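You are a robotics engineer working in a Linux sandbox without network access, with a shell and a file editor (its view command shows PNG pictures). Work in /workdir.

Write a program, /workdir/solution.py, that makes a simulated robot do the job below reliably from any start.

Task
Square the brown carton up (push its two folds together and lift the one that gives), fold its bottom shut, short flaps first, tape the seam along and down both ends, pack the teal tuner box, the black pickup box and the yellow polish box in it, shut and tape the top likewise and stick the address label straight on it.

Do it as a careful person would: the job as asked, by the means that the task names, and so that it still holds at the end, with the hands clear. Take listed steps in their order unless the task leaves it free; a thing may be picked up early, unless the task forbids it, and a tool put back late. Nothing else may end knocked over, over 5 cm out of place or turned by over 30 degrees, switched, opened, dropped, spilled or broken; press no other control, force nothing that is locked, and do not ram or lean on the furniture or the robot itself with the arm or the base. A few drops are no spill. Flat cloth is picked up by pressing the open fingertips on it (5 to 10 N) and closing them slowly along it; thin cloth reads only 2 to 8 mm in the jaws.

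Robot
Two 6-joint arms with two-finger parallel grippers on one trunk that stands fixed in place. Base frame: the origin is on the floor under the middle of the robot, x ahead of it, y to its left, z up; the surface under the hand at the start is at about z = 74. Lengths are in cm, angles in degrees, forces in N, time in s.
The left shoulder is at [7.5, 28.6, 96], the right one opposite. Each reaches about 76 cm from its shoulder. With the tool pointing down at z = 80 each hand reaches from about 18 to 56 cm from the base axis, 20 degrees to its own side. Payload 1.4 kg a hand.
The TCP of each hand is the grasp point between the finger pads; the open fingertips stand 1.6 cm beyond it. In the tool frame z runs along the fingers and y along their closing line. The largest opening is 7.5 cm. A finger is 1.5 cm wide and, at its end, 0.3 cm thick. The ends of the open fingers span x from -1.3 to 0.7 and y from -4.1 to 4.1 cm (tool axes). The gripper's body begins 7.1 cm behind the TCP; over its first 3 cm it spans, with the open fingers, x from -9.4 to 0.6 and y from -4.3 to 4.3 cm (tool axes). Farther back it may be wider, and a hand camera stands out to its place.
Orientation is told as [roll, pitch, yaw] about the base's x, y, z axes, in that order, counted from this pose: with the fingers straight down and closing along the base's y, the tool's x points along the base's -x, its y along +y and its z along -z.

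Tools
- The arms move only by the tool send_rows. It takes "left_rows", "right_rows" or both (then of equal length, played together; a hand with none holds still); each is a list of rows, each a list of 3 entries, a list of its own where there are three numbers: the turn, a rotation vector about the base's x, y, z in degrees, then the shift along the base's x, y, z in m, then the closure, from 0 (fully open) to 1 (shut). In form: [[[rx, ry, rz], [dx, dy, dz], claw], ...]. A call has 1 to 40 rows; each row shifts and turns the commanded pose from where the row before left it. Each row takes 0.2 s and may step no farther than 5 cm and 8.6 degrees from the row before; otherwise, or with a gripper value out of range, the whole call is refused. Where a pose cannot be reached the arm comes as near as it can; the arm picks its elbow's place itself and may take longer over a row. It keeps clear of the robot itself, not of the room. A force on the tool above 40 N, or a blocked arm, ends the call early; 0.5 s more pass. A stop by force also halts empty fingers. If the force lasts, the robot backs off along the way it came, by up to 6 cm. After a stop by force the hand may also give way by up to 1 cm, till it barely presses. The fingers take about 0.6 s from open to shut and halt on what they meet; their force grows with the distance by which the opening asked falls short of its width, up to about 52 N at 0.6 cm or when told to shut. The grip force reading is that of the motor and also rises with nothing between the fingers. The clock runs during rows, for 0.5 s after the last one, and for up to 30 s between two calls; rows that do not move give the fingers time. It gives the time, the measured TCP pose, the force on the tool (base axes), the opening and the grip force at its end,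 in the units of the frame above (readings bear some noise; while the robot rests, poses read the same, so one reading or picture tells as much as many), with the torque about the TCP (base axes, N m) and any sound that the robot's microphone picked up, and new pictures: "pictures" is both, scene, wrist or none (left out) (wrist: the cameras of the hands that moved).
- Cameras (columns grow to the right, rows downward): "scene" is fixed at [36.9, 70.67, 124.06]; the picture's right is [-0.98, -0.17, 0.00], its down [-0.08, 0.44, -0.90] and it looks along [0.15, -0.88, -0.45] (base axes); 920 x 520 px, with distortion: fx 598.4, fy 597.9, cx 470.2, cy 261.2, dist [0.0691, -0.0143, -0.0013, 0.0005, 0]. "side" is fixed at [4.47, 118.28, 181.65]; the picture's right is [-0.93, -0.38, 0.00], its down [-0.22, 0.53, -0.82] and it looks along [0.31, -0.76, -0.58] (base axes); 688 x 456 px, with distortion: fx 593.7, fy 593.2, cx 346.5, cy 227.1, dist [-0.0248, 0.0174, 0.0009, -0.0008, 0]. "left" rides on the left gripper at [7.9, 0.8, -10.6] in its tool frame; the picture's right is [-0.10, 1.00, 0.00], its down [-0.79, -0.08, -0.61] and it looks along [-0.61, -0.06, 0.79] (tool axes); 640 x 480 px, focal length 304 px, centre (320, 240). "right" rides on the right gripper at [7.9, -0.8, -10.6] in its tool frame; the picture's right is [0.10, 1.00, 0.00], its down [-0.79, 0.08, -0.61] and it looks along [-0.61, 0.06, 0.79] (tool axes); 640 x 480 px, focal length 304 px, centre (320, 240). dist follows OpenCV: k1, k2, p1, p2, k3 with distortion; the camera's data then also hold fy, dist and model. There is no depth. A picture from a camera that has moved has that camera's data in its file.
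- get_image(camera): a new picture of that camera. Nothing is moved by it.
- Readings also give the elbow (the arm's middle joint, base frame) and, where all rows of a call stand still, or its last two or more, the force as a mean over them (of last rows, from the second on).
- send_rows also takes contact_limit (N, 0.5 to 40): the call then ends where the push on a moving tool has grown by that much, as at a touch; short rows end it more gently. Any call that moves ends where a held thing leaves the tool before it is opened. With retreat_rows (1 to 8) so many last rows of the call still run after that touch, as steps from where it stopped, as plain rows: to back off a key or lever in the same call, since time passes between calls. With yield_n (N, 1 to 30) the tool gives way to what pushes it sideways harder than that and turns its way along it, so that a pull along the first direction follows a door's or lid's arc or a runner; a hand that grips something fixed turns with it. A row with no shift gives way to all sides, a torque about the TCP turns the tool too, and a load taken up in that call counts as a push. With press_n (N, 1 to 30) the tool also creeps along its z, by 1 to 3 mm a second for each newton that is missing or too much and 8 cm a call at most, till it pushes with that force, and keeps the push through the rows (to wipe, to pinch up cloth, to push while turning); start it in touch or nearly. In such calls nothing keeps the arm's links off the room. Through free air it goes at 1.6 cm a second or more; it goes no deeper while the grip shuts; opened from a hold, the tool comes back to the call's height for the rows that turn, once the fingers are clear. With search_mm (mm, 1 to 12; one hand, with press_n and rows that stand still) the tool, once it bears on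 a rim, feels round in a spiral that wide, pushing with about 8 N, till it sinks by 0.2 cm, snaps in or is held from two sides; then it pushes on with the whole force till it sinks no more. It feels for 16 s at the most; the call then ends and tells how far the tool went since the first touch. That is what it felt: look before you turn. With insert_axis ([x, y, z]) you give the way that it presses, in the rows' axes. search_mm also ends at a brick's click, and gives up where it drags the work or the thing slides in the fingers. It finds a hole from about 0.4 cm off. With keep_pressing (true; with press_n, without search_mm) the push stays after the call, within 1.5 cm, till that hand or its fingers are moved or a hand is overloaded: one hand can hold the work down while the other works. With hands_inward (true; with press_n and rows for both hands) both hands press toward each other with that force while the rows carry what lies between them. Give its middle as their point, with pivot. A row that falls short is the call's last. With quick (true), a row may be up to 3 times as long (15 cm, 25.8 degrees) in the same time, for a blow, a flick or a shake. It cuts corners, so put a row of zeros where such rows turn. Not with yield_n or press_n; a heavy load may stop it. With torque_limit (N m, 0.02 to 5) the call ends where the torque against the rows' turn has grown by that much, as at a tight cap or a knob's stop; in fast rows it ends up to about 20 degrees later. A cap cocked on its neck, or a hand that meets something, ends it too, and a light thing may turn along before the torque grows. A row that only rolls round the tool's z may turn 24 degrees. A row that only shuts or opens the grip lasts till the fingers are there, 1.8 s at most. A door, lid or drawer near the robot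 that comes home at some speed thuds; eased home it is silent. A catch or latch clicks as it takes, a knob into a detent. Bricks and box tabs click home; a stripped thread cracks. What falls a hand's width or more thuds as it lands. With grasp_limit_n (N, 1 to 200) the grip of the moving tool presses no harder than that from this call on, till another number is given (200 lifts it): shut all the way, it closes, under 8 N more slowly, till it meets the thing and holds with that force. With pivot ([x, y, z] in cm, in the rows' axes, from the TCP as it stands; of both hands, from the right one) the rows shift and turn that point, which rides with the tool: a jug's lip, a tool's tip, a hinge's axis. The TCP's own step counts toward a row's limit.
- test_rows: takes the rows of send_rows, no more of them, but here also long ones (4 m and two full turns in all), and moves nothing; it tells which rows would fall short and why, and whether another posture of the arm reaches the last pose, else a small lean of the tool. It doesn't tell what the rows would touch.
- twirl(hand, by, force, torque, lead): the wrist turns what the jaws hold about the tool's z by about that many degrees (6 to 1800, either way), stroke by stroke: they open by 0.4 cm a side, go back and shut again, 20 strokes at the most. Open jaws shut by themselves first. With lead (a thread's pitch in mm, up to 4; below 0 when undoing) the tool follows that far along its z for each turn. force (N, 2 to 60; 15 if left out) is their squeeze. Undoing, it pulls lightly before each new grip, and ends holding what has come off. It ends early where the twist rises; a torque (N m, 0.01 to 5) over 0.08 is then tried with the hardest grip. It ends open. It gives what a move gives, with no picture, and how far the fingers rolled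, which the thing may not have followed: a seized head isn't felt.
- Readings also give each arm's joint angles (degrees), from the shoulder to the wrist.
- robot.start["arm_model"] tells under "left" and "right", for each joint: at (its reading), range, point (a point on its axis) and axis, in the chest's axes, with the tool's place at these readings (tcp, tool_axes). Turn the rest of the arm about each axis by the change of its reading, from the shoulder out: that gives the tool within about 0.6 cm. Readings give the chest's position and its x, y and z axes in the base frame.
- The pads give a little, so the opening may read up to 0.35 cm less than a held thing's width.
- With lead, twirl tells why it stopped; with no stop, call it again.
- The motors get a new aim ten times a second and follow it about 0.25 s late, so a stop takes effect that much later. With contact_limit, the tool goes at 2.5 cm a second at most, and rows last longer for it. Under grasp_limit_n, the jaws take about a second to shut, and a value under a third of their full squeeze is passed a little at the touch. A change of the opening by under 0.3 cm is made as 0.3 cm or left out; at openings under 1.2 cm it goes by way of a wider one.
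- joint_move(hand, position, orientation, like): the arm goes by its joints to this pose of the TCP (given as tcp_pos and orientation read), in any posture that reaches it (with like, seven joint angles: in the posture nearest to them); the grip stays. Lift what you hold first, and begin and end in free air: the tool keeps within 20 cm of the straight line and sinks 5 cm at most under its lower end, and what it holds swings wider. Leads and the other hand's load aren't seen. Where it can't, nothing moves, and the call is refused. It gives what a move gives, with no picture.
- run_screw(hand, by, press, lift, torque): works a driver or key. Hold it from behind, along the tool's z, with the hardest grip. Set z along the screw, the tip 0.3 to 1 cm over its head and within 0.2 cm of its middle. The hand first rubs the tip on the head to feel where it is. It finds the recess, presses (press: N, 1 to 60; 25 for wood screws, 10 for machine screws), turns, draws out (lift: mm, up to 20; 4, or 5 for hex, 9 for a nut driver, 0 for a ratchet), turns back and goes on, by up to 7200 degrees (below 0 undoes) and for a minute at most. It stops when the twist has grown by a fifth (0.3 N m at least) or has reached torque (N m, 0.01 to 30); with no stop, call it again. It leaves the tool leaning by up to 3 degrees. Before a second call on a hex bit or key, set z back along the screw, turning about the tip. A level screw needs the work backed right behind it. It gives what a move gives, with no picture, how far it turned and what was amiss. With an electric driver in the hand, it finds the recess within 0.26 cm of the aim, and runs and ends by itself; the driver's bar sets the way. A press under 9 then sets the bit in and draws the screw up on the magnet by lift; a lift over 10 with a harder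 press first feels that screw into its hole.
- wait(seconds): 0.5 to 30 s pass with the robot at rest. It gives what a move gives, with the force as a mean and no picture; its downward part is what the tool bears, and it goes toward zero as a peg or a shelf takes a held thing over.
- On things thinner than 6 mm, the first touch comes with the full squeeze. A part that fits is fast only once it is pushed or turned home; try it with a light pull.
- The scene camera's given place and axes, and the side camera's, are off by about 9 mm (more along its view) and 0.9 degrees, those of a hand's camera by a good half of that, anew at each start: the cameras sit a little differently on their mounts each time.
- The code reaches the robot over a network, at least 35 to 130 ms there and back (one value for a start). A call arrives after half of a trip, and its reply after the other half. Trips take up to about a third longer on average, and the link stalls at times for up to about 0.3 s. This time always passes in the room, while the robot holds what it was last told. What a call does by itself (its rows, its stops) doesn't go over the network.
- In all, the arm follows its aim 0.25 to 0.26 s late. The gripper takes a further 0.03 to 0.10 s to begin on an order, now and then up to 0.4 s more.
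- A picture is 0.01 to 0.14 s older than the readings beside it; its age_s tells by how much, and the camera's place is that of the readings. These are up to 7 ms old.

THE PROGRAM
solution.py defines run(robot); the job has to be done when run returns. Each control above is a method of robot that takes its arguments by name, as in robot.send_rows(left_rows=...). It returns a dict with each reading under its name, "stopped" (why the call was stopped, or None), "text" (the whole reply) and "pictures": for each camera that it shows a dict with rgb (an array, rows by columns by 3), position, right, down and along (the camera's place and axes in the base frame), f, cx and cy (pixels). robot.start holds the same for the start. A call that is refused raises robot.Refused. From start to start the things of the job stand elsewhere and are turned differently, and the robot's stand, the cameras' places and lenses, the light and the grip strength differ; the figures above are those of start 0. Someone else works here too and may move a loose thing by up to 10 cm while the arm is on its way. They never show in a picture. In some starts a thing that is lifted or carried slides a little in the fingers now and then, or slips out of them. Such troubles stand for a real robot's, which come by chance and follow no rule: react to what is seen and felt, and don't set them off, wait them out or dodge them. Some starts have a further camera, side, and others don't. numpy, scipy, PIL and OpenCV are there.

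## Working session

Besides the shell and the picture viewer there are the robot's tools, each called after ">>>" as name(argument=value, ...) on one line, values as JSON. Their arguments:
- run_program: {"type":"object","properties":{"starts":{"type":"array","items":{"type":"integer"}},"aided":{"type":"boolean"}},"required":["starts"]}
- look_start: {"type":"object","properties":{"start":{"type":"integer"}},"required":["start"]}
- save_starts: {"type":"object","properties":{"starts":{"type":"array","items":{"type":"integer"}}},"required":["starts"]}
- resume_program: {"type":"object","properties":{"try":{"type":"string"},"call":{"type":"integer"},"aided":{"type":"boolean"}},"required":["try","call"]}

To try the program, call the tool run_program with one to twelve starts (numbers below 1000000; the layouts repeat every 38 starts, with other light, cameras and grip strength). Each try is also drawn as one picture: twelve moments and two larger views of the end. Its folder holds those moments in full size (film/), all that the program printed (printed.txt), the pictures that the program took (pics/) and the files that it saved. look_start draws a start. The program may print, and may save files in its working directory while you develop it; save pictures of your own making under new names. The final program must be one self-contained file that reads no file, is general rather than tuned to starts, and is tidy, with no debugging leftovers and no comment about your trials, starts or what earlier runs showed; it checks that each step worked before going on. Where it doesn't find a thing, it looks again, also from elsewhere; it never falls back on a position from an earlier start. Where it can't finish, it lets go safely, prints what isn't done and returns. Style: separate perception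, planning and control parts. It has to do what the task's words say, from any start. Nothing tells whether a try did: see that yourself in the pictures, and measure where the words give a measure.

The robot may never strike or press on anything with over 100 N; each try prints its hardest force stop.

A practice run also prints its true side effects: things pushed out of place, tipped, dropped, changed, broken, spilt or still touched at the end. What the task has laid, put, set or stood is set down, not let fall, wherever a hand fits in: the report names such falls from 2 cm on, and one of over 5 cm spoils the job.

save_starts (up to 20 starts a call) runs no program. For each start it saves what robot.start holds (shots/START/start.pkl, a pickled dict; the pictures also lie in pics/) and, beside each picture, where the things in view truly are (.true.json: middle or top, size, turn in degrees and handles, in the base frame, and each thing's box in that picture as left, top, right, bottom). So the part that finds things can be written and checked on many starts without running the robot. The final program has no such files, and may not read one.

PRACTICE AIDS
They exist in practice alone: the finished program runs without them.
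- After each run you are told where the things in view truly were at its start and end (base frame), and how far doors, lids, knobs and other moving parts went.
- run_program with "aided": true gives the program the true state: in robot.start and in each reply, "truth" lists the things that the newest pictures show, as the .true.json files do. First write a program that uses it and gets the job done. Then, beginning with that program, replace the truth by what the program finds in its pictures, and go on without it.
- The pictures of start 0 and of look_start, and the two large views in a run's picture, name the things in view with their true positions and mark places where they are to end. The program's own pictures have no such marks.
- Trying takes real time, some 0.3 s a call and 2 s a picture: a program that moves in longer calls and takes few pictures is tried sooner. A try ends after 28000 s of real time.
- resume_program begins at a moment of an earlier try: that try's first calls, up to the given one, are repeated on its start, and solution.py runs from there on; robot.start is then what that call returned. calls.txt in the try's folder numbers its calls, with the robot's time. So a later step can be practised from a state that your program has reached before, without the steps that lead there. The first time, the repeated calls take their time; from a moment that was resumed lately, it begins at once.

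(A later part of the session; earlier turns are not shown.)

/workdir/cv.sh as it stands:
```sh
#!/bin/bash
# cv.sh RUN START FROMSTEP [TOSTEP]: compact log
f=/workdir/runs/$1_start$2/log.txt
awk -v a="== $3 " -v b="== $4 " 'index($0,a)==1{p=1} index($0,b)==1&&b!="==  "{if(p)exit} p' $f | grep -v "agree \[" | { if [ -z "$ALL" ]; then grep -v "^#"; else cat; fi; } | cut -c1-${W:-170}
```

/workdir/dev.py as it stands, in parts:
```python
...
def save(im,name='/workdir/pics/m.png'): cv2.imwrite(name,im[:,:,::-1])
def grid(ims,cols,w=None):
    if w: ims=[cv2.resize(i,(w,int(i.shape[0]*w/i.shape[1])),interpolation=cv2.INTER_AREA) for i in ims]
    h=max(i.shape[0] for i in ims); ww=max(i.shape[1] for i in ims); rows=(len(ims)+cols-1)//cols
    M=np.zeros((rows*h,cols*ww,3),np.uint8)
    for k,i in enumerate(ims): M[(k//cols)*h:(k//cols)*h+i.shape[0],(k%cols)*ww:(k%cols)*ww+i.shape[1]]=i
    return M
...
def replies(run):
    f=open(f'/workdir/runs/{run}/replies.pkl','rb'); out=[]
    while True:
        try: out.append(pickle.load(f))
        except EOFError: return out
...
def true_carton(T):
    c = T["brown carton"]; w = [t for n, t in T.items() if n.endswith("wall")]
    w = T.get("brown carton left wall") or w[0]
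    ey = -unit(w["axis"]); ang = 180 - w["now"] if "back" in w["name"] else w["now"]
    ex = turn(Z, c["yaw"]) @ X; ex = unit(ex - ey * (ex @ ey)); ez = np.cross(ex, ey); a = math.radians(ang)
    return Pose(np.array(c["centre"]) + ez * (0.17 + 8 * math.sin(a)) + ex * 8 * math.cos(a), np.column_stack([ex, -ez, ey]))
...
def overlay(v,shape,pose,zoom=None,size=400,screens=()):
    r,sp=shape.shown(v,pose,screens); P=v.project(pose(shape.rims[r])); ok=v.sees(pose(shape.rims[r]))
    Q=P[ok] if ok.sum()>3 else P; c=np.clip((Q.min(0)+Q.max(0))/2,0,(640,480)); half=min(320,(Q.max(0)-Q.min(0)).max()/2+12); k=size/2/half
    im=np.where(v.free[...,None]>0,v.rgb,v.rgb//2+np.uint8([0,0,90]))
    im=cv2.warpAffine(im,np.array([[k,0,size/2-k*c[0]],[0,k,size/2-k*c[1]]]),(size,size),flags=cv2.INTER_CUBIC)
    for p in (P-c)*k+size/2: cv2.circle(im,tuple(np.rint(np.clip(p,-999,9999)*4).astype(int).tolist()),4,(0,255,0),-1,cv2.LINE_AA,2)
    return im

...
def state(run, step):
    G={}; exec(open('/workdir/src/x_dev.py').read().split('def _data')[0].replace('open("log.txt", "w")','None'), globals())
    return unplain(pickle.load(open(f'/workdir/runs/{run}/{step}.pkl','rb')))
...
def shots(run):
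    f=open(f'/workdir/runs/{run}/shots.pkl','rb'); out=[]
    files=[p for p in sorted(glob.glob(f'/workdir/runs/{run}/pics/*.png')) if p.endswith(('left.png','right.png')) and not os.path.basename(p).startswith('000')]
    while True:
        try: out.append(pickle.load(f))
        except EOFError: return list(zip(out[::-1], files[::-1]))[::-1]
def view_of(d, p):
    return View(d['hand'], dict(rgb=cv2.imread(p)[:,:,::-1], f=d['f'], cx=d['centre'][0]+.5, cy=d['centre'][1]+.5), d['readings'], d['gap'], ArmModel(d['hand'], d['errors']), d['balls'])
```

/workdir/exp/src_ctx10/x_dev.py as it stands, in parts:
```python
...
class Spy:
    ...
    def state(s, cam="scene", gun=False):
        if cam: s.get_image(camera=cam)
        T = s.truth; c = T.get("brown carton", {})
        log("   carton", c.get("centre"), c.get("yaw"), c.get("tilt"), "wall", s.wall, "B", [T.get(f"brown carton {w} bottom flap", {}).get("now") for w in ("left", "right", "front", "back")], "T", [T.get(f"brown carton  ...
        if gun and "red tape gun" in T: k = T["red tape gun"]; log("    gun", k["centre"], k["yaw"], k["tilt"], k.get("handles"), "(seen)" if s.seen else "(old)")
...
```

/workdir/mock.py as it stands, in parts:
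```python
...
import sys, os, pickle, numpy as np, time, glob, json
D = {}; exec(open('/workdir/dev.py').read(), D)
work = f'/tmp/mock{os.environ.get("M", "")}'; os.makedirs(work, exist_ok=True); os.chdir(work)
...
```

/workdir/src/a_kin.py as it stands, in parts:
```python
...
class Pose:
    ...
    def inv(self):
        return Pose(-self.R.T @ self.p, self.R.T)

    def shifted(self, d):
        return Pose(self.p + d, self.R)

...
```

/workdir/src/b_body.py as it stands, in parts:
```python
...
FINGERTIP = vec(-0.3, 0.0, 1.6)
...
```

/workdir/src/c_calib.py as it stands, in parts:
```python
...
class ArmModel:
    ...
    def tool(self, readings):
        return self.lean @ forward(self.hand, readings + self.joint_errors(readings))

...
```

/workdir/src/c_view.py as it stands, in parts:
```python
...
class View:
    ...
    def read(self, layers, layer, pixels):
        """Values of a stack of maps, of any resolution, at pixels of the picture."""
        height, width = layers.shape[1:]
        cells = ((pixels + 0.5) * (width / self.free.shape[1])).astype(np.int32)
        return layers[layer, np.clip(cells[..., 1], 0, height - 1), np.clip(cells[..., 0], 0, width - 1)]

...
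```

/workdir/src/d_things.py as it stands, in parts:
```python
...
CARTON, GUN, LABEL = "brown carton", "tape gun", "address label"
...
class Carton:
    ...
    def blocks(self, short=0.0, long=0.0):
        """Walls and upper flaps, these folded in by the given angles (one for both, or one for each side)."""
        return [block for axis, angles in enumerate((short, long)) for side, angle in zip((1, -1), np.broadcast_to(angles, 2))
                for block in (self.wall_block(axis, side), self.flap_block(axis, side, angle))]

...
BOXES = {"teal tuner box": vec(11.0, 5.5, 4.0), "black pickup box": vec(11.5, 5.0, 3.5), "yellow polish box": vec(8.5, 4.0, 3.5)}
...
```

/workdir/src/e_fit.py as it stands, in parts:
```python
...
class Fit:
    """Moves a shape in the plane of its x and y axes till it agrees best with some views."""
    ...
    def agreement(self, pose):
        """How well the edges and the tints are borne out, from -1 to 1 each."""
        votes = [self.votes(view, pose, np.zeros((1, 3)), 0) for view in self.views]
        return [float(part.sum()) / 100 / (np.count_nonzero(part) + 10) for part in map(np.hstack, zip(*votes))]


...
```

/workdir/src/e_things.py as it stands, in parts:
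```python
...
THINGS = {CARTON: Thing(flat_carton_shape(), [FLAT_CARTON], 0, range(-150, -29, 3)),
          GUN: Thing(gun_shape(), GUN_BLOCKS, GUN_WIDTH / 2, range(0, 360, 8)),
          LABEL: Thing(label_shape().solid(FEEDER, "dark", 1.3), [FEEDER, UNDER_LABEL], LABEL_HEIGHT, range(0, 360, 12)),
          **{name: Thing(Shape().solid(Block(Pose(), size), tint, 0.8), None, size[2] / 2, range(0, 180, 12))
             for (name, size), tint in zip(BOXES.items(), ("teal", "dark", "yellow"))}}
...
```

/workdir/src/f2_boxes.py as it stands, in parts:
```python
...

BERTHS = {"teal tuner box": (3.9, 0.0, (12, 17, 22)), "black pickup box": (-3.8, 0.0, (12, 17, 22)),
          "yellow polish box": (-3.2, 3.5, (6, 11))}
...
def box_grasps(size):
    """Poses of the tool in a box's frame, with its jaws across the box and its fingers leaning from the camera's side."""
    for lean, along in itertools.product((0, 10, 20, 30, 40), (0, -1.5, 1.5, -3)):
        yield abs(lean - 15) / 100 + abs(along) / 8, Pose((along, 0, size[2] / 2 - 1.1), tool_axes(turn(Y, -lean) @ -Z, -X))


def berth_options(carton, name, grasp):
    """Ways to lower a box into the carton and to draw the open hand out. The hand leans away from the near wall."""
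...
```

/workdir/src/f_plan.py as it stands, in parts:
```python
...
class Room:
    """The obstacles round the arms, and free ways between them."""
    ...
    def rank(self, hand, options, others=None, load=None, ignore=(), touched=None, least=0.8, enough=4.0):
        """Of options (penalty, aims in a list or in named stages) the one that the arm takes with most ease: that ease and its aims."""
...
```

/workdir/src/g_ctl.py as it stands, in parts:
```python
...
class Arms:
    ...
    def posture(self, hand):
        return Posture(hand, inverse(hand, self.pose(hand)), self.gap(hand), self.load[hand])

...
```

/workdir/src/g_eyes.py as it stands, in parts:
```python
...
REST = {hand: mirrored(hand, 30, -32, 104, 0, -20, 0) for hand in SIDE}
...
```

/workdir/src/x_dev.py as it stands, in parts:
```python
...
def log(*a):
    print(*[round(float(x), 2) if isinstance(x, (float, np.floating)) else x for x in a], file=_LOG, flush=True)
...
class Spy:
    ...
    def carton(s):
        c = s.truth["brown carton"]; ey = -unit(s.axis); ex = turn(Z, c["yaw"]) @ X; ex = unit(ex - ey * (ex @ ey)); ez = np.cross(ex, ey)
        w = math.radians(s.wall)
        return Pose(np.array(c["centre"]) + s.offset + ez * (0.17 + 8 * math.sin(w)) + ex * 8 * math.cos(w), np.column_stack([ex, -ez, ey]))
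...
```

```bash
cd /workdir; cat > /tmp/g.py <<'E'
exec(open('/workdir/dev.py').read())
def show(run,step,name,ns):
    S=state(run,step); M=S['arms']['models']; off=S['offset']
    for n,r,T in replies(run):
        if n in ns:
            P=M['right'].tool(np.delete(np.array(r['right_joint angles'],float),2)); now={t['name']:t for t in r.get('truth',[])}
            b=now.get(name); K=true_carton(T).shifted(off)
            s=f"{n} carton {K.p} {K.yaw%180:.0f} tool in K {K.inv()(P(FINGERTIP))} z {K.R.T@P.R[:,2]} x {K.R.T@P.R[:,0]} F {r['right_force']}"
            if b: s+=f"\n      box in tool {P.inv()(b['centre']+off)} in K {K.inv()(b['centre']+off)} yaw {b['yaw']} tilt {b.get('tilt')}"
            print(s, [round(now[f'brown carton {w} top flap']['now']) for w in ('left','right','front','back') if f'brown carton {w} top flap' in now])
show('090_start47','pack','teal tuner box',(204,205,206,226,227,228,229,230,232))
show('090_start72','pack','black pickup box',(242,243,244,245,246,247,249))
E
python3 /tmp/g.py
```

```text
204 carton [43.6 -0.8 79.2] 40 tool in K [33.7 30.3 -3.6] z [ 0.3  0.2 -0.9] x [-0.7 -0.6 -0.3] F [0.0, 0.4, 0.0]
      box in tool [ 0.4 -0.2  0.9] in K [33.1 29.6 -3.2] yaw -99.0 tilt 0 [0]
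205 carton [43.6 -0.8 79.2] 40 tool in K [33.8 30.2  3.1] z [ 0.3  0.2 -0.9] x [-0.7 -0.6 -0.3] F [-0.1, 0.0, -5.4]
      box in tool [ 0.4 -0.1  0.9] in K [33.2 29.5  3.5] yaw -99.0 tilt 1 [0, 0]
206 carton [43.6 -0.8 79.2] 40 tool in K [26.1 37.3 11.6] z [ 0.1  0.5 -0.8] x [-0.7 -0.5 -0.4] F [-0.9, 0.7, 0.3]
      box in tool [ 5.  -9.  13.1] in K [29.6 34.4 -3.2] yaw -94.0 tilt 0 [1, 0]
226 carton [43.6 -0.8 79.2] 40 tool in K [28.3 35.  -3.7] z [ 0.3  0.2 -0.9] x [-0.7 -0.6 -0.3] F [3.1, -2.0, 3.1]
      box in tool [-1.  -0.2  1.3] in K [28.9 35.3 -3.2] yaw -98.0 tilt 0 [1, 0, 1, 0]
227 carton [43.6 -0.8 79.2] 40 tool in K [28.5 34.8  3.1] z [ 0.3  0.2 -0.9] x [-0.7 -0.6 -0.3] F [0.0, -1.6, -4.2]
      box in tool [-1.  -0.2  1.5] in K [29.1 35.1  3.5] yaw -98.0 tilt 1 [1, 0, 1, 0]
228 carton [43.6 -0.8 79.2] 40 tool in K [ 1.6 -1.8 16.1] z [-0.6 -0.  -0.8] x [ 0.8  0.  -0.6] F [-3.0, -2.7, -4.0]
      box in tool [-1.2 -0.3  1.4] in K [ 1.1 -1.5 16.8] yaw 41.0 tilt 18 [1, 0, 1, 0]
229 carton [42.9 -1.4 80.7] 40 tool in K [ 4.6 -3.  -0.9] z [-0.  -0.2 -1. ] x [ 1.  -0.1 -0. ] F [2.0, -9.9, 29.0]
      box in tool [-1.2 -0.5  0.9] in K [ 3.8 -2.4 -0.2] yaw 40.0 tilt 15 [-1, 1, 0]
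230 carton [41.9 -2.2 80.3] 40 tool in K [ 5.8 -2.8 -0.5] z [ 0.1 -0.2 -1. ] x [ 1.  -0.1  0.1] F [-2.5, -4.2, 6.0]
      box in tool [-1.3 -0.3  1.1] in K [ 4.8 -2.3 -0.2] yaw 40.0 tilt 19 [1, -2, 1, 0]
232 carton [42.1 -2.  79.2] 40 tool in K [ 3.4 -2.1  7.8] z [-0.  -0.2 -1. ] x [ 1.  -0.1  0. ] F [0.4, 0.2, -4.3]
      box in tool [-1.2 -0.1  1.3] in K [ 2.5 -1.9  8. ] yaw 40.0 tilt 16 [1, -1, 1, 0]
242 carton [41.1 -1.1 79.2] 38 tool in K [26.1 10.1 -4. ] z [-0.3 -0.3 -0.9] x [ 0.9  0.2 -0.3] F [-2.2, 1.8, 0.4]
      box in tool [ 1.8 -0.   0.2] in K [28.4 10.9 -3.4] yaw -125.0 tilt 0 [-1, 1, 0]
243 carton [41.1 -1.1 79.2] 38 tool in K [26.1 10.1  3. ] z [-0.3 -0.3 -0.9] x [ 0.9  0.2 -0.3] F [1.1, -0.8, -4.4]
      box in tool [ 1.8 -0.2  0.2] in K [28.4 11.   3.6] yaw -126.0 tilt 2 [-1, 1, 0]
244 carton [41.1 -1.1 79.2] 38 tool in K [-3.   1.1 16.4] z [-0.3 -0.  -0.9] x [ 0.9 -0.  -0.3] F [-5.5, -3.6, -3.2]
      box in tool [1.9 0.1 0.3] in K [-0.5  1.  16.9] yaw -142.0 tilt 8 [1, -1, 1, 0]
245 carton [41.1 -1.1 79.2] 38 tool in K [-3.8  2.4  0.3] z [-0.3  0.3 -0.9] x [ 0.9  0.1 -0.3] F [-7.2, 0.5, 25.3]
      box in tool [1.6 0.2 0. ] in K [-1.5  1.9  1. ] yaw -142.0 tilt 24 [1, -1, 1, 0]
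246 carton [41.1 -1.1 79.2] 38 tool in K [-3.8  2.5 -0.3] z [-0.3  0.3 -0.9] x [ 0.9  0.1 -0.3] F [-10.5, -1.5, 31.6]
      box in tool [ 1.3  0.1 -0.5] in K [-1.5  2.1  1. ] yaw -142.0 tilt 24 [1, -1, 1, 0]
247 carton [41.1 -1.1 79.2] 38 tool in K [-4.   2.4  0.3] z [-0.4  0.2 -0.9] x [ 0.9  0.1 -0.3] F [-3.7, -1.6, 14.3]
      box in tool [1.7 0.1 0.1] in K [-1.6  2.1  1. ] yaw -141.0 tilt 24 [1, -1, 1, 0]
249 carton [41.  -1.2 79.2] 38 tool in K [-2.1  1.5  6.9] z [-0.3  0.3 -0.9] x [ 0.9  0.1 -0.3] F [2.9, 1.1, -2.3]
      box in tool [ 2.  -0.1  0.5] in K [0.4 1.5 7.3] yaw -142.0 tilt 24 [1, -1, 1, 0]
```

```bash
cd /workdir; grep -h "in carton" runs/089*/log.txt runs/090*/log.txt | awk '{$1="";$2="";$4="";$5=""; print}' | sort | tr '\n' ';'; echo; ./cv.sh 090 59 pack | head -20; grep -B3 -A3 "note yellow" runs/090_start66/log.txt | sed -n 8,40p | cut -c1-150;  cat > /tmp/g.py <<'E'
exec(open('/workdir/dev.py').read())
S=state('090_start47','pack'); room=Room(); room.blocks=S['room']['blocks']; carton=S['eyes']['carton']; other=REST['left'].posture('left')
for name in BOXES:
    print(name)
    for pen,grasp in box_grasps(BOXES[name]):
        e,b=room.rank("right", berth_options(carton, name, grasp), other, ignore=[CARTON], touched=[carton.blocks()] * 10, least=-3, enough=3)
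        print(f"  l{math.degrees(math.asin(abs(grasp.R[0,2]))):.0f} a{grasp.p[0]:.1f}: {e:.1f}",end='')
    print()
E
python3 /tmp/g.py
```

```text
  black   [ 2.3 -1.8 -2.9] 3;  black   [ 2.4 -1.6 -2.9] 3;  black   [ 2.8 -2. -2.9] 3;  black   [ 2.8 -2.6 -2.9] 3;  black   [ 2.8 -2.9 -2.9] 3;  black   [ 2.9 -1.7 -2.9] 3;  black   [ 3. -2.5 -2.9] 3;  teal   [ 1.3 3. -2.6] 0;  teal   [ 2.2 3.3 -2.6] 3;  teal   [ 2.3 3. -2.6] 3;  teal   [ 2.5 2.9 -2.6] 3;  teal   [ 2.5 3. -2.6] 3;  teal   [ 2.5 3.1 -2.6] 3;  teal   [ 2.6 3.1 -2.6] 3;  teal   [ 2.6 3.1 -2.6] 3;  teal   [ 2.7 2.9 -2.6] 3;  teal   [ 2.8 3.3 -2.6] 3;  teal   [ 3. 2.8 -2.6] 3;  yellow   [ 0.6 -2.9 0.5] 3;  yellow   [ 1.1 -2.9 0.5] 3;  yellow   [ 2.4 -3.3 -2.9] 4;  yellow   [ 2.6 -3. 0.6] 3;  yellow   [ 2.8 -3. 0.6] 3;  yellow   [ 3.9 -3.1 0.7] 3;  yellow   [-0.5 -2.9 0.5] 3;
== pack from call 227 cpu 50
   note teal tuner box [ 30.5 -35.5] 86 err [-0.1 -0.1] -0.4
   note teal tuner box [ 30.5 -35.6] 85 err [-0.1 -0.2] -0.6
   note teal tuner box [ 30.5 -35.5] 86 err [-0.1 -0.1] -0.4
   in carton teal tuner box [ 2.8  3.3 -2.6] 3
   note black pickup box [ 55.7 -13.3] 0 err [33.2 20.9] 83.3
   note black pickup box [ 65.7 -43.7] 116 err [43.2 -9.5] 18.9
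!  MISHAP the hand has no room to take the black pickup box ['pack:2790', 'pack:2578']
   TRUE [39.3  4.4 79.2] 38.0 up 0 wall 90.7 B [90, 90, 90, 90] T [0, 0, 1, -1]
   SEEN [39.2  4.3 79.3] 37.4 shear 0 [0 0 0 0] agree 0.19 views 2 cpu 0.79
   TRUE [39.3  4.4 79.2] 38.0 up 0 wall 90.7 B [90, 90, 90, 90] T [0, 0, 1, -1]
!  MISHAP the hand has no room to take the black pickup box ['pack:2790', 'pack:2578']
   TRUE [39.3  4.4 79.2] 38.0 up 0 wall 90.7 B [90, 90, 90, 90] T [0, 0, 1, -1]
   SEEN [39.2  4.2 79.3] 38.3 shear 0 [0 0 0 3] agree 0.17 views 2 cpu 0.88
   TRUE [39.3  4.4 79.2] 38.0 up 0 wall 90.7 B [90, 90, 90, 90] T [0, 0, 1, -1]
!  MISHAP the hand has no room to take the black pickup box ['pack:2790', 'pack:2578']
   TRUE [39.3  4.4 79.2] 38.0 up 0 wall 90.7 B [90, 90, 90, 90] T [0, 0, 1, -1]
!! TROUBLE the hand has no room to take the black pickup box ['do:2719', 'pack:2790', 'pack:2578']
   TRUE [39.3  4.4 79.2] 38.0 up 0 wall 90.7 B [90, 90, 90, 90] T [0, 0, 1, -1]
--
   in carton black pickup box [ 2.8 -2.9 -2.9] 3
#241 t488 r [ 46.9 -32.3  85.1] F3 g1.6 w 89.9 
   agree [43. 48.]
   note yellow polish box [ 45.6 -32.1] 94 err [-0.1  0. ] 0.2
   note yellow polish box [ 45.6 -32.1] 94 err [-0.1  0. ] 0.1
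#243 t490 r [ 46.9 -32.3  79.4] F2 g1.6 w 89.9 
#244 t493 r [ 44.9 -30.5  78. ] F5 g1.56 w 89.9 
#245 t495 r [ 44.6 -30.5  86. ] F3 g1.6 w 89.9 
   note yellow polish box [ 43.3 -30.2] 94 err [-0.5  0.3] 0.1
   agree [40. 63.]
   note yellow polish box [ 43.8 -30.4] 95 err [-0.  0.] 0.9
#247 t499 r [ 43.2 -31.5  80.3] F3 g6.15 w 89.9 
   agree [34. 30.]
   note yellow polish box [ 43.8 -30.5] 95 err [-0. -0.] 0.9
   note yellow polish box [ 43.8 -30.4] 95 err [-0.  0.] 0.9
#249 t501 r [ 44.2 -31.5  75.4] F4 g6.15 w 89.9 
#250 t502 r [ 44.1 -31.5  75.3] F2 g6.15 w 89.9 
#251 t504 r [ 44.1 -31.5  75.5] F3 g4.08 w 89.9 
teal tuner box
  l0 a0.0: -inf  l0 a-1.5: -1.0  l0 a1.5: -inf  l0 a-3.0: 0.1  l10 a0.0: 0.7  l10 a-1.5: 0.7  l10 a1.5: 0.7  l10 a-3.0: 0.6  l20 a0.0: 1.3  l20 a-1.5: 1.3  l20 a1.5: 1.3  l20 a-3.0: 0.7  l30 a0.0: 1.1  l30 a-1.5: 0.9  l30 a1.5: 1.1  l30 a-3.0: 0.6  l40 a0.0: 1.1  l40 a-1.5: 0.8  l40 a1.5: 1.1  l40 a-3.0: 0.3
black pickup box
  l0 a0.0: -1.8  l0 a-1.5: -1.4  l0 a1.5: -inf  l0 a-3.0: -0.2  l10 a0.0: 0.4  l10 a-1.5: 0.4  l10 a1.5: 0.4  l10 a-3.0: 0.6  l20 a0.0: 1.5  l20 a-1.5: 1.3  l20 a1.5: 1.5  l20 a-3.0: 0.7  l30 a0.0: 1.4  l30 a-1.5: 0.9  l30 a1.5: 1.4  l30 a-3.0: 0.7  l40 a0.0: 1.1  l40 a-1.5: 0.7  l40 a1.5: 1.2  l40 a-3.0: 0.3
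yellow polish box
  l0 a0.0: 0.9  l0 a-1.5: 0.9  l0 a1.5: -inf  l0 a-3.0: 0.9  l10 a0.0: 1.4  l10 a-1.5: 1.4  l10 a1.5: 1.4  l10 a-3.0: 1.1  l20 a0.0: 1.6  l20 a-1.5: 1.3  l20 a1.5: 1.6  l20 a-3.0: 0.7  l30 a0.0: 1.8  l30 a-1.5: 0.9  l30 a1.5: 1.9  l30 a-3.0: 0.7  l40 a0.0: 1.1  l40 a-1.5: 0.8  l40 a1.5: 1.7  l40 a-3.0: 0.5
```

```bash
cd /workdir; awk '/in carton teal/{p=1} p' runs/090_start59/log.txt | head -32 | cut -c1-120; grep "note black" runs/090_start59/log.txt | head -3; cat src/e_fit.py; ls runs/090_start59/pics | tail -22
```

```text
   in carton teal tuner box [ 2.8  3.3 -2.6] 3
#254 t507 r [ 23.9 -36.5  80. ] F3 g7.2 w 90.7 
   agree [23. 64.]
#256 t511 r [ 19.8 -24.9  90.6] F3 g7.2 w 90.7 
#258 t513 r [ 20.4 -25.9  91.4] F2 g7.2 w 90.7 
   agree [23. 47.]
   agree [ 0. 29.]
   agree [0. 0.]
   agree [25. -2.]
   agree [14. 30.]
   agree [ 2. 50.]
   note black pickup box [ 55.7 -13.3] 0 err [33.2 20.9] 83.3
#260 t519 r [ 54.  -15.   80.5] F3 g7.49 w 90.7 
   agree [ 4. 15.]
#262 t521 r [ 48.4 -17.5  91.5] F2 g7.49 w 90.7 
#264 t524 r [48.3 -9.3 91.4] F4 g7.49 w 90.7 
   agree [ 26. -17.]
   agree [3. 9.]
   agree [35.  0.]
   note black pickup box [ 65.7 -43.7] 116 err [43.2 -9.5] 18.9
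!  MISHAP the hand has no room to take the black pickup box ['pack:2790', 'pack:2578']
   TRUE [39.3  4.4 79.2] 38.0 up 0 wall 90.7 B [90, 90, 90, 90] T [0, 0, 1, -1]
#267 t526 l [ 30.6  31.9 102.4] F2 g3.96 w 90.7 
#268 t527 l [ 30.2  31.9 106.4] F3 g3.96 w 90.7 
#269 t528 r [48.3 -9.3 91.3] F4 g7.49 w 90.7 
#270 t530 r [46.8 -8.9 99.1] F2 g7.49 w 90.7 
#271 t533 r [ 30.9 -32.2 102.5] F3 g7.49 w 90.7 
#272 t534 l [ 30.8  32.  102.5] F3 g3.96 w 90.7 
#273 t536 l [34.  13.7 98.3] F3 g3.96 w 90.7 
#275 t539 r [33.4 -4.8 98. ] F3 g7.49 w 90.7 
   SEEN [39.2  4.3 79.3] 37.4 shear 0 [0 0 0 0] agree 0.19 views 2 cpu 0.79
   TRUE [39.3  4.4 79.2] 38.0 up 0 wall 90.7 B [90, 90, 90, 90] T [0, 0, 1, -1]
   note black pickup box [ 22.7 -34.2] 97 err [0.3 0.2] 0.4
   note black pickup box [ 55.7 -13.3] 0 err [33.2 20.9] 83.3
   note black pickup box [ 65.7 -43.7] 116 err [43.2 -9.5] 18.9


# ---------------------------------------------------------------- perception: fitting shapes to pictures

class Shape:
    """What a thing looks like: solid blocks, points on its edges with their directions, and points of known tints."""

    def __init__(self):
        self.blocks = []
        self.rims, self.runs, self.spots, self.tints = np.zeros((0, 3)), np.zeros((0, 3)), np.zeros((0, 3)), np.zeros(0, int)

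    def curve(self, points):
        points = np.asarray(points, float)
        self.rims, self.runs = np.vstack([self.rims, (points[1:] + points[:-1]) / 2]), np.vstack([self.runs, np.diff(points, axis=0)])
        return self

    def paint(self, points, tint):
        if tint:
            self.spots, self.tints = np.vstack([self.spots, points]), np.append(self.tints, [list(TINTS).index(tint)] * len(points))
        return self

    def solid(self, block, tint, spacing=1.0):
        """Adds a block, its edges and the tint of its faces."""
        self.blocks.append(block)
        for axis in range(3):
            along, first, second = np.roll(np.diag(block.size / 2), -axis, axis=0)
            count = int(block.size[axis] / spacing + 0.5)
            for a, b in itertools.product((1, -1), repeat=2) if count else ():
                self.curve(block.pose(np.outer(np.linspace(-1, 1, count + 1), along) + a * first + b * second))
            counts = [int(2 * np.linalg.norm(half) / (2 * spacing) + 0.5) for half in (first, second)]
            face = [a * first + b * second for a, b in itertools.product(*[(np.arange(n) * 2 + 1 - n) / max(n, 1) for n in counts])]
            for side in (1, -1) if face else ():
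                self.paint(block.pose(np.array(face) + side * along), tint)
        return self

    def shown(self, view, pose, screens=()):
        """Which of the edge points and of the tinted points neither the thing itself nor other blocks hide from a camera."""
        points, eye = np.vstack([self.rims, self.spots]), pose.inv()(view.pose.p)
        hidden = np.zeros(len(points), bool)
        for block in self.blocks + [screen.on(pose.inv()) for screen in screens]:
            hidden |= block.crossed(points, eye)
        return ~hidden[:len(self.rims)], ~hidden[len(self.rims):]


class Fit:
    """Moves a shape in the plane of its x and y axes till it agrees best with some views."""

    def __init__(self, shape, views, screens=()):
        self.shape, self.views, self.screens = shape, views, screens

    def votes(self, view, pose, moves, level):
        """What a view holds at the edge points and at the tinted points, for each move (x, y, turn) from a pose."""
        rims, spots = self.shape.shown(view, pose, self.screens)
        points = np.vstack([self.shape.rims[rims], self.shape.spots[spots]]).astype(np.float32)
        seen = view.pose.inv() @ pose
        run = view.pixels(seen(self.shape.rims[rims] + self.shape.runs[rims] / 10)) - view.pixels(seen(self.shape.rims[rims]))
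        across = edge_turn(run)
        turns, which = np.unique(moves[:, 2], return_inverse=True)
        turned = np.array([points @ (seen.R @ turn(Z, angle)).T for angle in turns], np.float32)
        pixels = view.pixels(turned[which] + (moves[:, :2] @ seen.R.T[:2] + seen.p).astype(np.float32)[:, None])
        return (view.read(view.edges(level), across, pixels[:, :len(across)]),
                view.read(view.tints(), self.shape.tints[spots], pixels[:, len(across):]))

    def scores(self, pose, moves=np.zeros((1, 3)), level=0):
        votes = [self.votes(view, pose, moves, level) for view in self.views]
        return sum(edges.sum(axis=1) + 0.5 * tints.sum(axis=1) for edges, tints in votes) / 100

    def best_move(self, pose, shifts, turns, level):
        moves = np.array(list(itertools.product(shifts, shifts, turns)), float)
        scores = self.scores(pose, moves, level)
        x, y, angle = moves[scores.argmax()]
        return scores.max(), pose @ Pose((x, y, 0), turn(Z, angle))

    def polish(self, pose, stages=((1, 0.45), (0, 0.2), (0, 0.08))):
        lever = np.linalg.norm(self.shape.rims[:, :2], axis=1).mean()
        for level, step in stages:
            steps = np.array((0, -1, 1, -2, 2)) * step
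            score, pose = self.best_move(pose, steps, np.degrees(steps / lever), level)
        return score, pose

    def search(self, guess, reach, swing):
        """The best pose within some cm and degrees of a guess."""
        lever = np.linalg.norm(self.shape.rims[:, :2], axis=1).mean()
        turns = np.linspace(-swing, swing, 2 * math.ceil(math.radians(swing) * lever / 0.9) + 1)
        shifts = np.arange(-math.ceil(reach), math.ceil(reach) + 1)
        rough = sorted((self.best_move(guess @ Pose(R=turn(Z, angle)), shifts, [0], 2) for angle in turns), key=lambda item: -item[0])
        return max((self.polish(pose) for _, pose in rough[:4]), key=lambda item: item[0])[1]

    def agreement(self, pose):
        """How well the edges and the tints are borne out, from -1 to 1 each."""
        votes = [self.votes(view, pose, np.zeros((1, 3)), 0) for view in self.views]
        return [float(part.sum()) / 100 / (np.count_nonzero(part) + 10) for part in map(np.hstack, zip(*votes))]


def best_views(shape, pose, views, count):
    """Those views that show most of a shape, and from near."""
    def worth(view):
        return view.sees(pose(shape.rims)).sum() / max(np.linalg.norm(view.pose.p - pose.p), 25) ** 0.7

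    return sorted(views, key=worth, reverse=True)[:count]
300_right.json
300_right.png
303_right.json
303_right.png
305_right.json
305_right.png
306_scene.json
306_scene.png
314_left.json
314_left.png
316_right.json
316_right.png
318_scene.json
318_scene.png
326_left.json
326_left.png
328_right.json
328_right.png
330_scene.json
330_scene.png
337_scene.json
337_scene.png
```

```bash
cd /workdir; cat src/c_view.py | sed -n 1,101p; cat > /tmp/g.py <<'E'
exec(open('/workdir/dev.py').read())
run='090_start59'; S=state(run,'pack'); ims=[]
name='black pickup box'; pose=S['eyes']['places'][name]
for d,p in shots(run):
    if d['n'] in (255,257,259):
        v=view_of(d,p); ims.append(overlay(v,THINGS[name].shape,pose,size=420)); print(d['n'],Fit(THINGS[name].shape,[v]).agreement(pose))
save(grid(ims,3))
E
python3 /tmp/g.py
```

```text
# ---------------------------------------------------------------- perception: pictures

TINTS = {"card": ((0.14, 0.62), (-0.85, -0.22), (2.5, 9)), "tape": ((0.3, 1.0), (-9, -0.8), (2.5, 9)),
         "red": ((0.55, 9), (-0.5, 9), (2.5, 9)), "teal": ((-9, -0.12), (-0.3, 0.3), (2.5, 9)),
         "yellow": ((0.05, 0.5), (-9, -0.85), (3, 9)), "dark": ((-0.15, 0.24), (-0.26, 0.3), (0, 5.15)),
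         "white": ((-0.12, 0.17), (-0.25, 0.2), (4.75, 9))}
EDGE_TURNS = 8
EDGE_FLOOR = (0.15, 0.25, 0.35)


def edge_turn(run):
    """Which of a view's edge maps holds the edges that run along the given directions in the picture."""
    return np.rint(np.arctan2(run[..., 0], -run[..., 1]) / np.pi * EDGE_TURNS).astype(int) % EDGE_TURNS


class View:
    """One picture of a hand camera, with the joint readings and the opening of the jaws at which it was taken."""

    def __init__(self, hand, picture, readings, gap, model, balls=(), slack=9):
        self.hand, self.readings, self.gap, self.balls = hand, readings, gap, balls
        self.rgb = np.ascontiguousarray(picture["rgb"], np.uint8)
        self.f, self.centre = float(picture["f"]), vec(picture["cx"] - 0.5, picture["cy"] - 0.5)
        self.pose = model.camera(readings)
        self.mask(model, slack)

    def mask(self, model, slack=9):
        """Masks the hand itself, with some pixels to spare, and the balls that stand for what else of the robot is in the way."""
        self.free, self.maps = np.ones(self.rgb.shape[:2], np.uint8), {}
        fingers = FINGER_OUTLINE[:, :3] + np.outer(FINGER_OUTLINE[:, 3], Y * self.gap)
        for part in (fingers[FINGER_OUTLINE[:, 3] > 0], fingers[FINGER_OUTLINE[:, 3] < 0], CARRIAGE.corners()):
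            cv2.fillPoly(self.free, [cv2.convexHull(self.pixels(model.mount.inv()(part)).astype(np.int32))], 0)
        for *middle, radius in self.balls:
            place = self.pose.inv()(middle)
            if place[2] > max(radius + 1, np.linalg.norm(place) / 2):
                cv2.circle(self.free, tuple(map(int, self.pixels(place))), int(self.f * radius / place[2]), 0, -1)
        self.free = cv2.erode(self.free, np.ones((slack, slack), np.uint8))

    def project(self, points):
        return self.pixels(self.pose.inv()(points))

    def pixels(self, local):
        return self.centre + self.f * local[..., :2] / np.maximum(local[..., 2:], 0.5)

    def local_rays(self, pixels):
        flat = (np.asarray(pixels, float) - self.centre) / self.f
        rays = np.concatenate([flat, np.ones(flat.shape[:-1] + (1,))], axis=-1)
        return rays / np.linalg.norm(rays, axis=-1, keepdims=True)

    def read(self, layers, layer, pixels):
        """Values of a stack of maps, of any resolution, at pixels of the picture."""
        height, width = layers.shape[1:]
        cells = ((pixels + 0.5) * (width / self.free.shape[1])).astype(np.int32)
        return layers[layer, np.clip(cells[..., 1], 0, height - 1), np.clip(cells[..., 0], 0, width - 1)]

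    def sees(self, points):
        return self.read(self.packed("free", lambda: [self.free.astype(np.float32)]), 0, self.project(points)) > 0

    def packed(self, key, make):
        """A stack of maps from -100 to 100, zero on the rim and where the robot is in the way."""
        if key not in self.maps:
            layers = np.array([np.rint(100 * layer).astype(np.int8) for layer in make()])
            free = cv2.resize(self.free * 255, layers.shape[:0:-1], interpolation=cv2.INTER_AREA) > 200
            free[[0, -1]] = free[:, [0, -1]] = False
            self.maps[key] = layers * free
        return self.maps[key]

    def chroma(self, rgb):
        """Logarithms of red and of blue over green, and of the brightness."""
        red, green, blue = cv2.split(np.log(rgb.astype(np.float32) + 6))
        return red - green, blue - green, (red + green + blue) / 3

    def tints(self):
        """For each tint, how well the pixels have it."""
        def make():
            channels = self.chroma(cv2.pyrDown(self.rgb))
            for ranges in TINTS.values():
                inside = [np.minimum(value - low, high - value) / soft for value, (low, high), soft in zip(channels, ranges, (0.04, 0.05, 0.15))]
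                yield np.clip(np.min(inside, axis=0), -1, 1)

        return self.packed("tints", make)

    def edges(self, level):
        """For each direction across an edge, how well the pixels lie on one; higher levels forgive more."""
        def sharp():
            channels = [cv2.GaussianBlur(c, (0, 0), blur) * gain for c, blur, gain in
                        zip(self.chroma(cv2.add(self.rgb, (12, 12, 12, 0))), (1.4, 1.4, 0.9), (1.0, 0.8, 1.0))]
            slopes = [(cv2.Sobel(c, -1, 1, 0, scale=1 / 8), cv2.Sobel(c, -1, 0, 1, scale=1 / 8)) for c in channels]
            xx, xy, yy = (cv2.GaussianBlur(sum(s[i] * s[j] for s in slopes), (0, 0), 0.7) for i, j in ((0, 0), (0, 1), (1, 1)))
            size = np.sqrt(xx + yy)
            height = (size / (cv2.dilate(size, np.ones((5, 5), np.uint8)) + 0.008)) ** 2 / (xx + yy + 1e-9)
            for angle in 2 * np.pi * np.arange(EDGE_TURNS) / EDGE_TURNS:
                yield height * np.maximum((xx - yy) * math.cos(angle) + 2 * xy * math.sin(angle), 0) - EDGE_FLOOR[0]

        def widened():
            for layer in self.edges(level - 1):
                wide = cv2.dilate(layer.astype(np.float32) / 100, np.ones((3, 3), np.uint8))
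                yield cv2.pyrDown(wide) + EDGE_FLOOR[level - 1] - EDGE_FLOOR[level]

        return self.packed(level, widened if level else sharp)
255 [np.float64(0.0126), np.float64(0.6625)]
257 [np.float64(0.09780487804878048), np.float64(0.2698039215686274)]
259 [np.float64(0.02182926829268293), np.float64(0.23647058823529413)]
```

View /workdir/pics/m.png

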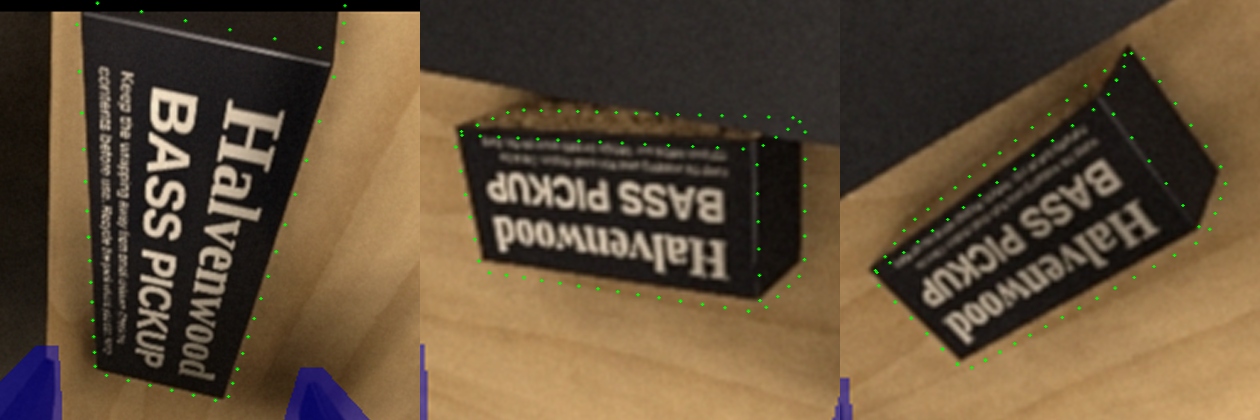

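```bash
cd /workdir; cat > /tmp/g.py <<'E'
import re,glob,collections,numpy as np
D=collections.defaultdict(list)
for f in glob.glob('runs/08[4-9]*/log.txt')+glob.glob('runs/09*/log.txt'):
    L=open(f).read().split('\n')
    for a,b,c in zip(L,L[1:],['']+L):
        m=re.match(r'\s+agree \[\s*(-?\d+)\.\s+(-?\d+)\.\]',a)
        if m and ('note' in b or 'in hand' in b or 'label seen' in b) and 'agree' not in c:
            D[' '.join(b.split()[:3]) if 'note' in b else b.split()[0]].append((int(m[1]),int(m[2])))
for k,v in D.items():
    v=np.array(v); s=v[:,0]+v[:,1]/4; print(k,len(v),'edges',np.percentile(v[:,0],(0,10,50,100)),'tints',np.percentile(v[:,1],(0,10,50,100)),'sum',np.percentile(s,(0,10,50)))
E
python3 /tmp/g.py; ALL=1 W=150 ./cv.sh 090 50 pack | sed -n 14,50p
```

```text
note tape gun 107 edges [26. 30. 35. 43.] tints [-17.   -7.4  30.   73. ] sum [26.5 31.9 39.5]
in 26 edges [ 8. 15. 20. 26.] tints [ 4.  36.  45.5 56. ] sum [ 9.    24.75  31.375]
note teal tuner 14 edges [27.  35.  43.5 54. ] tints [-9.  -5.3 51.5 75. ] sum [32.    33.95  52.125]
note black pickup 17 edges [26.  26.6 30.  48. ] tints [ 2.   6.2 32.  73. ] sum [27.5  28.55 38.  ]
note yellow polish 35 edges [33. 38. 42. 49.] tints [ 3. 17. 22. 64.] sum [35.5 43.8 47.5]
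note address label 8 edges [28.  28.7 30.5 35. ] tints [46.  48.1 64.5 78. ] sum [41.5   42.2   46.625]
label 6 edges [22. 35. 49. 61.] tints [33.  54.5 77.5 78. ] sum [30.25  48.875 68.25 ]
note brown carton 1 edges [35. 35. 35. 35.] tints [82. 82. 82. 82.] sum [55.5 55.5 55.5]
#210 t438 r [44.5  3.6 77. ] F10 g5.5 w 89.7 
#211 t439 r [44.6  3.7 76.8] F2 g6.71 w 89.7 
#212 t443 r [44.6  1.6 95.9] F2 g6.4 w 89.7 
   in carton teal tuner box [ 2.6  3.1 -2.6] 3
#213 t447 r [ 42.6 -41.5  80.1] F3 g6.71 w 89.7 
#215 t449 r [ 34.  -40.2  91.2] F3 g6.71 w 89.7 
#217 t451 r [ 38.4 -34.1  91.3] F1 g6.71 w 89.7 
   note black pickup box [ 43.9 -30.9] 122 err [0.1 0. ] -0.3
#219 t454 r [ 44.4 -31.6  80. ] F5 g6.71 w 89.7 
   note black pickup box [ 43.8 -31. ] 121 err [-0.  -0.1] -0.6
   note black pickup box [ 43.9 -30.9] 122 err [0.1 0. ] -0.3
#221 t456 r [ 44.3 -31.7  75. ] F2 g6.71 w 89.7 
#222 t458 r [ 44.3 -31.7  75. ] F1 g4.99 w 89.7 
#223 t459 r [ 44.1 -31.8  82.1] F1 g3.78 w 89.7 stopped in row 5 (right hand): the held thing left the tool; the commanded pose is now the measured on
#224 t460 r [ 44.2 -31.7  82.1] F2 g2.18 w 89.7 
#225 t462 r [ 43.3 -30.4  90. ] F2 g0.0 w 89.7 
#226 t463 r [ 44.5 -31.7  82.2] F2 g0.0 w 89.7 
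#227 t466 r [ 44.3 -31.8  77.8] F6 g0.0 w 89.7 stopped in row 7 (right hand): the force on the tool passed its limit at 44 N (the readings are from af
!  MISHAP the right arm was stopped ['pack:2790', 'pack:2584', 'recover:2642', 'move:1909', 'play:1893']
   TRUE [43.7 -0.7 79.2] 37.0 up 0 wall 89.7 B [90, 90, 90, 90] T [1, -1, 1, -1]
#229 t467 l [ 30.4  32.  102.5] F2 g0.0 w 89.7 
#230 t469 l [ 29.8  32.1 106.4] F4 g0.0 w 89.7 
#231 t469 r [ 44.1 -31.6  77.8] F2 g0.0 w 89.7 
#232 t471 r [ 43.  -30.3  85.6] F3 g0.0 w 89.7 
#233 t474 r [ 30.3 -31.9 102.3] F2 g0.0 w 89.7 
#234 t475 l [ 30.8  32.  102.5] F4 g0.0 w 89.7 
#235 t477 l [38.6  8.7 98. ] F4 g0.0 w 89.7 
#237 t480 r [38.1 -9.8 97.3] F4 g0.0 w 89.7 
   SEEN [43.6 -0.8 79.3] 37.8 shear 0 [0 0 0 0] agree 0.17 views 2 cpu 0.55
   TRUE [43.7 -0.7 79.2] 37.0 up 0 wall 89.7 B [90, 90, 90, 90] T [1, -1, 1, -1]
#239 t483 l [ 30.9  32.1 102.5] F2 g0.0 w 89.7 
#240 t486 r [ 58.4 -34.1  80. ] F6 g5.73 w 89.7 
   note yellow polish box [ 58.1 -34.5] 35 err [0.1 0. ] -0.1
   note yellow polish box [ 58.1 -34.6] 35 err [ 0. -0.] -0.1
#242 t488 r [ 58.3 -34.2  75. ] F3 g5.73 w 89.7 
#243 t489 r [ 58.7 -34.2  74.9] F8 g5.73 w 89.7 
#244 t490 r [ 58.7 -34.1  74.9] F7 g5.73 w 89.7 
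```

```bash
cd /workdir; ALL=1 W=200 ./cv.sh 090 56 tape | sed 's/; the commanded.*//' | head -90
```

```text
== tape from call 123 cpu 34
#124 t254 l [ 30.6  32.1 102.7] F3 g4.52 w 89.6 
#125 t256 r [ 47.2   1.9 102.1] F6 g7.5 w 89.6 
#126 t257 r [ 47.2   1.9 101.7] F4 g7.5 w 89.6 
#127 t257 r [ 47.    1.8 101.8] F5 g7.5 w 89.6 
#128 t264 r [45.8  1.2 92.4] F15 g4.67 w 90.0 
#129 t266 l [ 35.7  11.  104.5] F3 g4.52 w 90.1 
   SEEN [42.1 -1.4 87.2] 37.0 shear 0 [90 90 93 90] agree 0.26 views 1 cpu 0.4
   TRUE [41.9 -1.3 87.1] 38.0 up 180 wall 90.1 B [90, 90, 90, 90] T [1, 0, 2, 1]
   after hold_down [-0.2 -0.  -0. ] [-0.5 -0.9 -0.3]
   TRUE [41.9 -1.3 87.1] 38.0 up 180 wall 90.1 B [90, 90, 90, 90] T [1, 0, 2, 1]
   swing [34. 28.] 53 cpu 0.07
#132 t270 l [44.4 33.8 80.9] F3 g6.02 w 90.1 
   note tape gun [53.3 35.3] -1 err [0.4 0. ] -0.9
   note tape gun [53.1 35.2] -1 err [ 0.2 -0. ] -0.6
#134 t272 l [44.4 33.7 74.8] F4 g6.02 w 90.1 
#135 t274 l [44.4 33.7 74.7] F4 g2.19 w 90.1 
#136 t278 l [28.7 16.3 74.9] F3 g2.19 w 90.1 
#137 t279 l [28.6 16.3 74.9] F2 g5.99 w 90.1 
#138 t281 l [28.7 16.4 80.8] F1 g5.99 w 90.1 
   note tape gun [32.5 24.5] 53 err [0.1 0.1] 1.0
   note tape gun [32.8 24.4] 54 err [0.4 0. ] 1.7
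#140 t288 l [30.5 18.2 80.9] F2 g5.99 w 90.2 
   note tape gun [32.8 24.4] 52 err [ 0.4 -0. ] 0.1
   note tape gun [32.8 24.4] 54 err [0.4 0. ] 1.7
#142 t289 l [30.5 18.1 74.9] F2 g5.99 w 90.2 
#143 t290 l [30.4 18.2 74.8] F1 g5.99 w 90.2 
#144 t291 l [30.5 18.3 74.7] F2 g2.19 w 90.2 
#145 t293 l [30.5 18.3 81.7] F7 g2.19 w 90.2 
#146 t300 l [ 27.4 -12.  107.5] F3 g2.19 w 90.2 
   in hand: roller off [ 0.3 -0.4 -0. ] turn -1.31
#148 t302 l [ 29.4 -10.4 108.2] F5 g2.19 w 90.2 
#149 t303 l [ 29.4 -10.4 108.4] F3 g2.19 w 90.2 
#150 t304 l [ 29.3 -10.5 108.8] F2 g2.19 w 90.2 
#151 t305 l [ 29.3 -10.5 109. ] F6 g2.19 w 90.2 
#152 t306 l [ 30.6  -9.6 109.1] F9 g2.19 r [45.7  1.2 92.4] F18 g4.71 w 90.2  heard: rip
   stroke miss [1.5 0.1 0.1] R [-0.8 -0.4 -0.2] felt [ 7.3 -6.2 -5.4]
#153 t308 l [ 30.6  -9.6 112.9] F9 g2.19 r [45.6  1.2 92.3] F16 g4.71 w 90.2  heard: rip
   stroke miss [ 1.5 -0.1  0.1] R [-0.8 -0.4 -0.2] felt [5.6 2.2 0.7]
#154 t312 l [ 32.3  -8.6 116.3] F5 g2.19 r [45.8  1.4 92.5] F18 g4.71 w 90.2 
   stroke miss [-0.1 -0.4  0.1] R [-0.8 -0.3 -0.3] felt [-0.8  6.3  3.8]
#155 t313 l [ 32.1  -8.5 116.3] F7 g2.19 w 90.2 
#156 t314 l [ 31.5  -8.8 111.9] F4 g2.19 r [45.9  1.4 92.5] F18 g4.67 w 90.2  heard: rip
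!  MISHAP the roller has left its track ['tape:2772', 'tape:2539', 'g:2887', 'stroke:2522']
   TRUE [42.  -1.2 87.2] 38.0 up 180 wall 90.2 B [90, 90, 90, 90] T [1, 0, 2, 1]
#158 t316 l [ 29.2  -7.8 111.9] F4 g2.19 w 90.2 
#159 t318 l [ 25.9  -3.  117.4] F7 g2.19 w 90.2 
#160 t319 r [45.9  1.5 93. ] F6 g4.71 w 90.2 
#161 t321 r [ 45.8  -1.4 100.3] F6 g4.71 w 90.2 
#162 t324 r [ 30.9 -32.  102.5] F2 g4.71 w 90.2 
#163 t331 l [29.8 17.8 80.9] F3 g2.19 w 90.2  heard: snap
#164 t332 l [29.9 18.  80.7] F3 g2.19 w 90.2 
#165 t334 l [30.5 18.3 74.9] F2 g2.19 w 90.2 
#166 t335 l [30.  18.1 74.7] F2 g5.99 w 90.2 
#167 t337 l [30.1 18.2 80.8] F2 g5.99 w 90.2 
   note tape gun [32.5 24.5] 53 err [ 0.  -0.2] -1.0
   note tape gun [32.8 24.6] 54 err [ 0.3 -0.1] 0.2
#169 t341 l [ 30.8  31.7 102.6] F1 g5.99 w 90.2 
#170 t344 l [ 35.5  11.  104.7] F2 g5.99 w 90.2 
#172 t347 r [ 36.6 -13.3 104.1] F3 g4.71 w 90.2 
   SEEN [42.3 -1.2 87.2] 37.9 shear 0 [90 87 90 87] agree 0.24 views 2 cpu 0.97
   TRUE [42.  -1.2 87.1] 38.0 up 180 wall 90.2 B [90, 90, 90, 90] T [1, 0, 2, 1]
#174 t351 l [ 30.8  32.  102.9] F3 g5.99 w 90.2 
#175 t355 r [ 46.9   2.4 101.8] F1 g7.5 w 90.2 
#176 t356 r [ 46.8   2.4 101.5] F4 g7.5 w 90.2 
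#177 t363 r [45.8  1.3 92.4] F21 g4.86 w 90.4 
#178 t365 l [ 35.7  11.4 104.6] F3 g5.99 w 90.4 
   SEEN [43.3 -0.9 87.2] 40.3 shear 0 [90 84 90 90] agree 0.22 views 1 cpu 0.44
   TRUE [43.1 -0.8 87.1] 40.0 up 180 wall 90.4 B [90, 90, 90, 90] T [1, 0, 2, 0]
   after hold_down [-0.1  0.1  0.1] [-0.3 -1.1 -0.2]
   TRUE [43.1 -0.8 87.1] 40.0 up 180 wall 90.4 B [90, 90, 90, 90] T [1, 0, 2, 0]
#181 t372 l [30.5 18.5 80.7] F1 g5.99 w 90.5 
   note tape gun [32.8 24.7] 55 err [ 0.3 -0. ] 0.8
   note tape gun [32.8 24.6] 54 err [ 0.3 -0.1] 0.2
#183 t374 l [30.5 18.5 74.7] F1 g5.99 w 90.5 
#184 t375 l [30.5 18.6 74.7] F1 g2.19 w 90.5 
#185 t377 l [30.7 18.7 81.8] F6 g2.17 w 90.5 
#186 t385 l [ 29.2 -12.2 107. ] F2 g2.17 w 90.6 
   in hand: roller off [0. 0. 0.] turn 0.0
#188 t386 l [ 31.1 -10.6 107.3] F5 g2.17 w 90.6 
#189 t387 l [ 30.9 -10.7 107.9] F6 g2.17 w 90.6 
#190 t388 l [ 31.  -10.8 108.6] F7 g2.17 w 90.6 
#191 t389 l [ 31.  -10.8 108.6] F5 g2.17 w 90.6 
#192 t390 l [ 32.1  -9.9 108.8] F8 g2.19 r [45.7  1.6 92.4] F18 g4.88 w 90.6 
   stroke miss [1.6 0.1 0.2] R [-0.6 -0.5 -0.1] felt [ 7.5 -7.5 -6.6]
#193 t392 l [ 33.8  -8.3 112.2] F7 g2.17 r [45.7  1.6 92.4] F17 g4.88 w 90.6 
!  MISHAP the roller has left its track ['tape:2772', 'tape:2536', 'g:2887', 'stroke:2522']
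   TRUE [43.3 -0.4 87.1] 41.0 up 180 wall 90.6 B [90, 90, 90, 90] T [1, 0, 2, -1]
#195 t395 l [ 35.4  -5.6 113.2] F7 g2.17 w 90.6 
#196 t397 l [ 31.5  -1.1 118.4] F7 g2.17 w 90.6 
```

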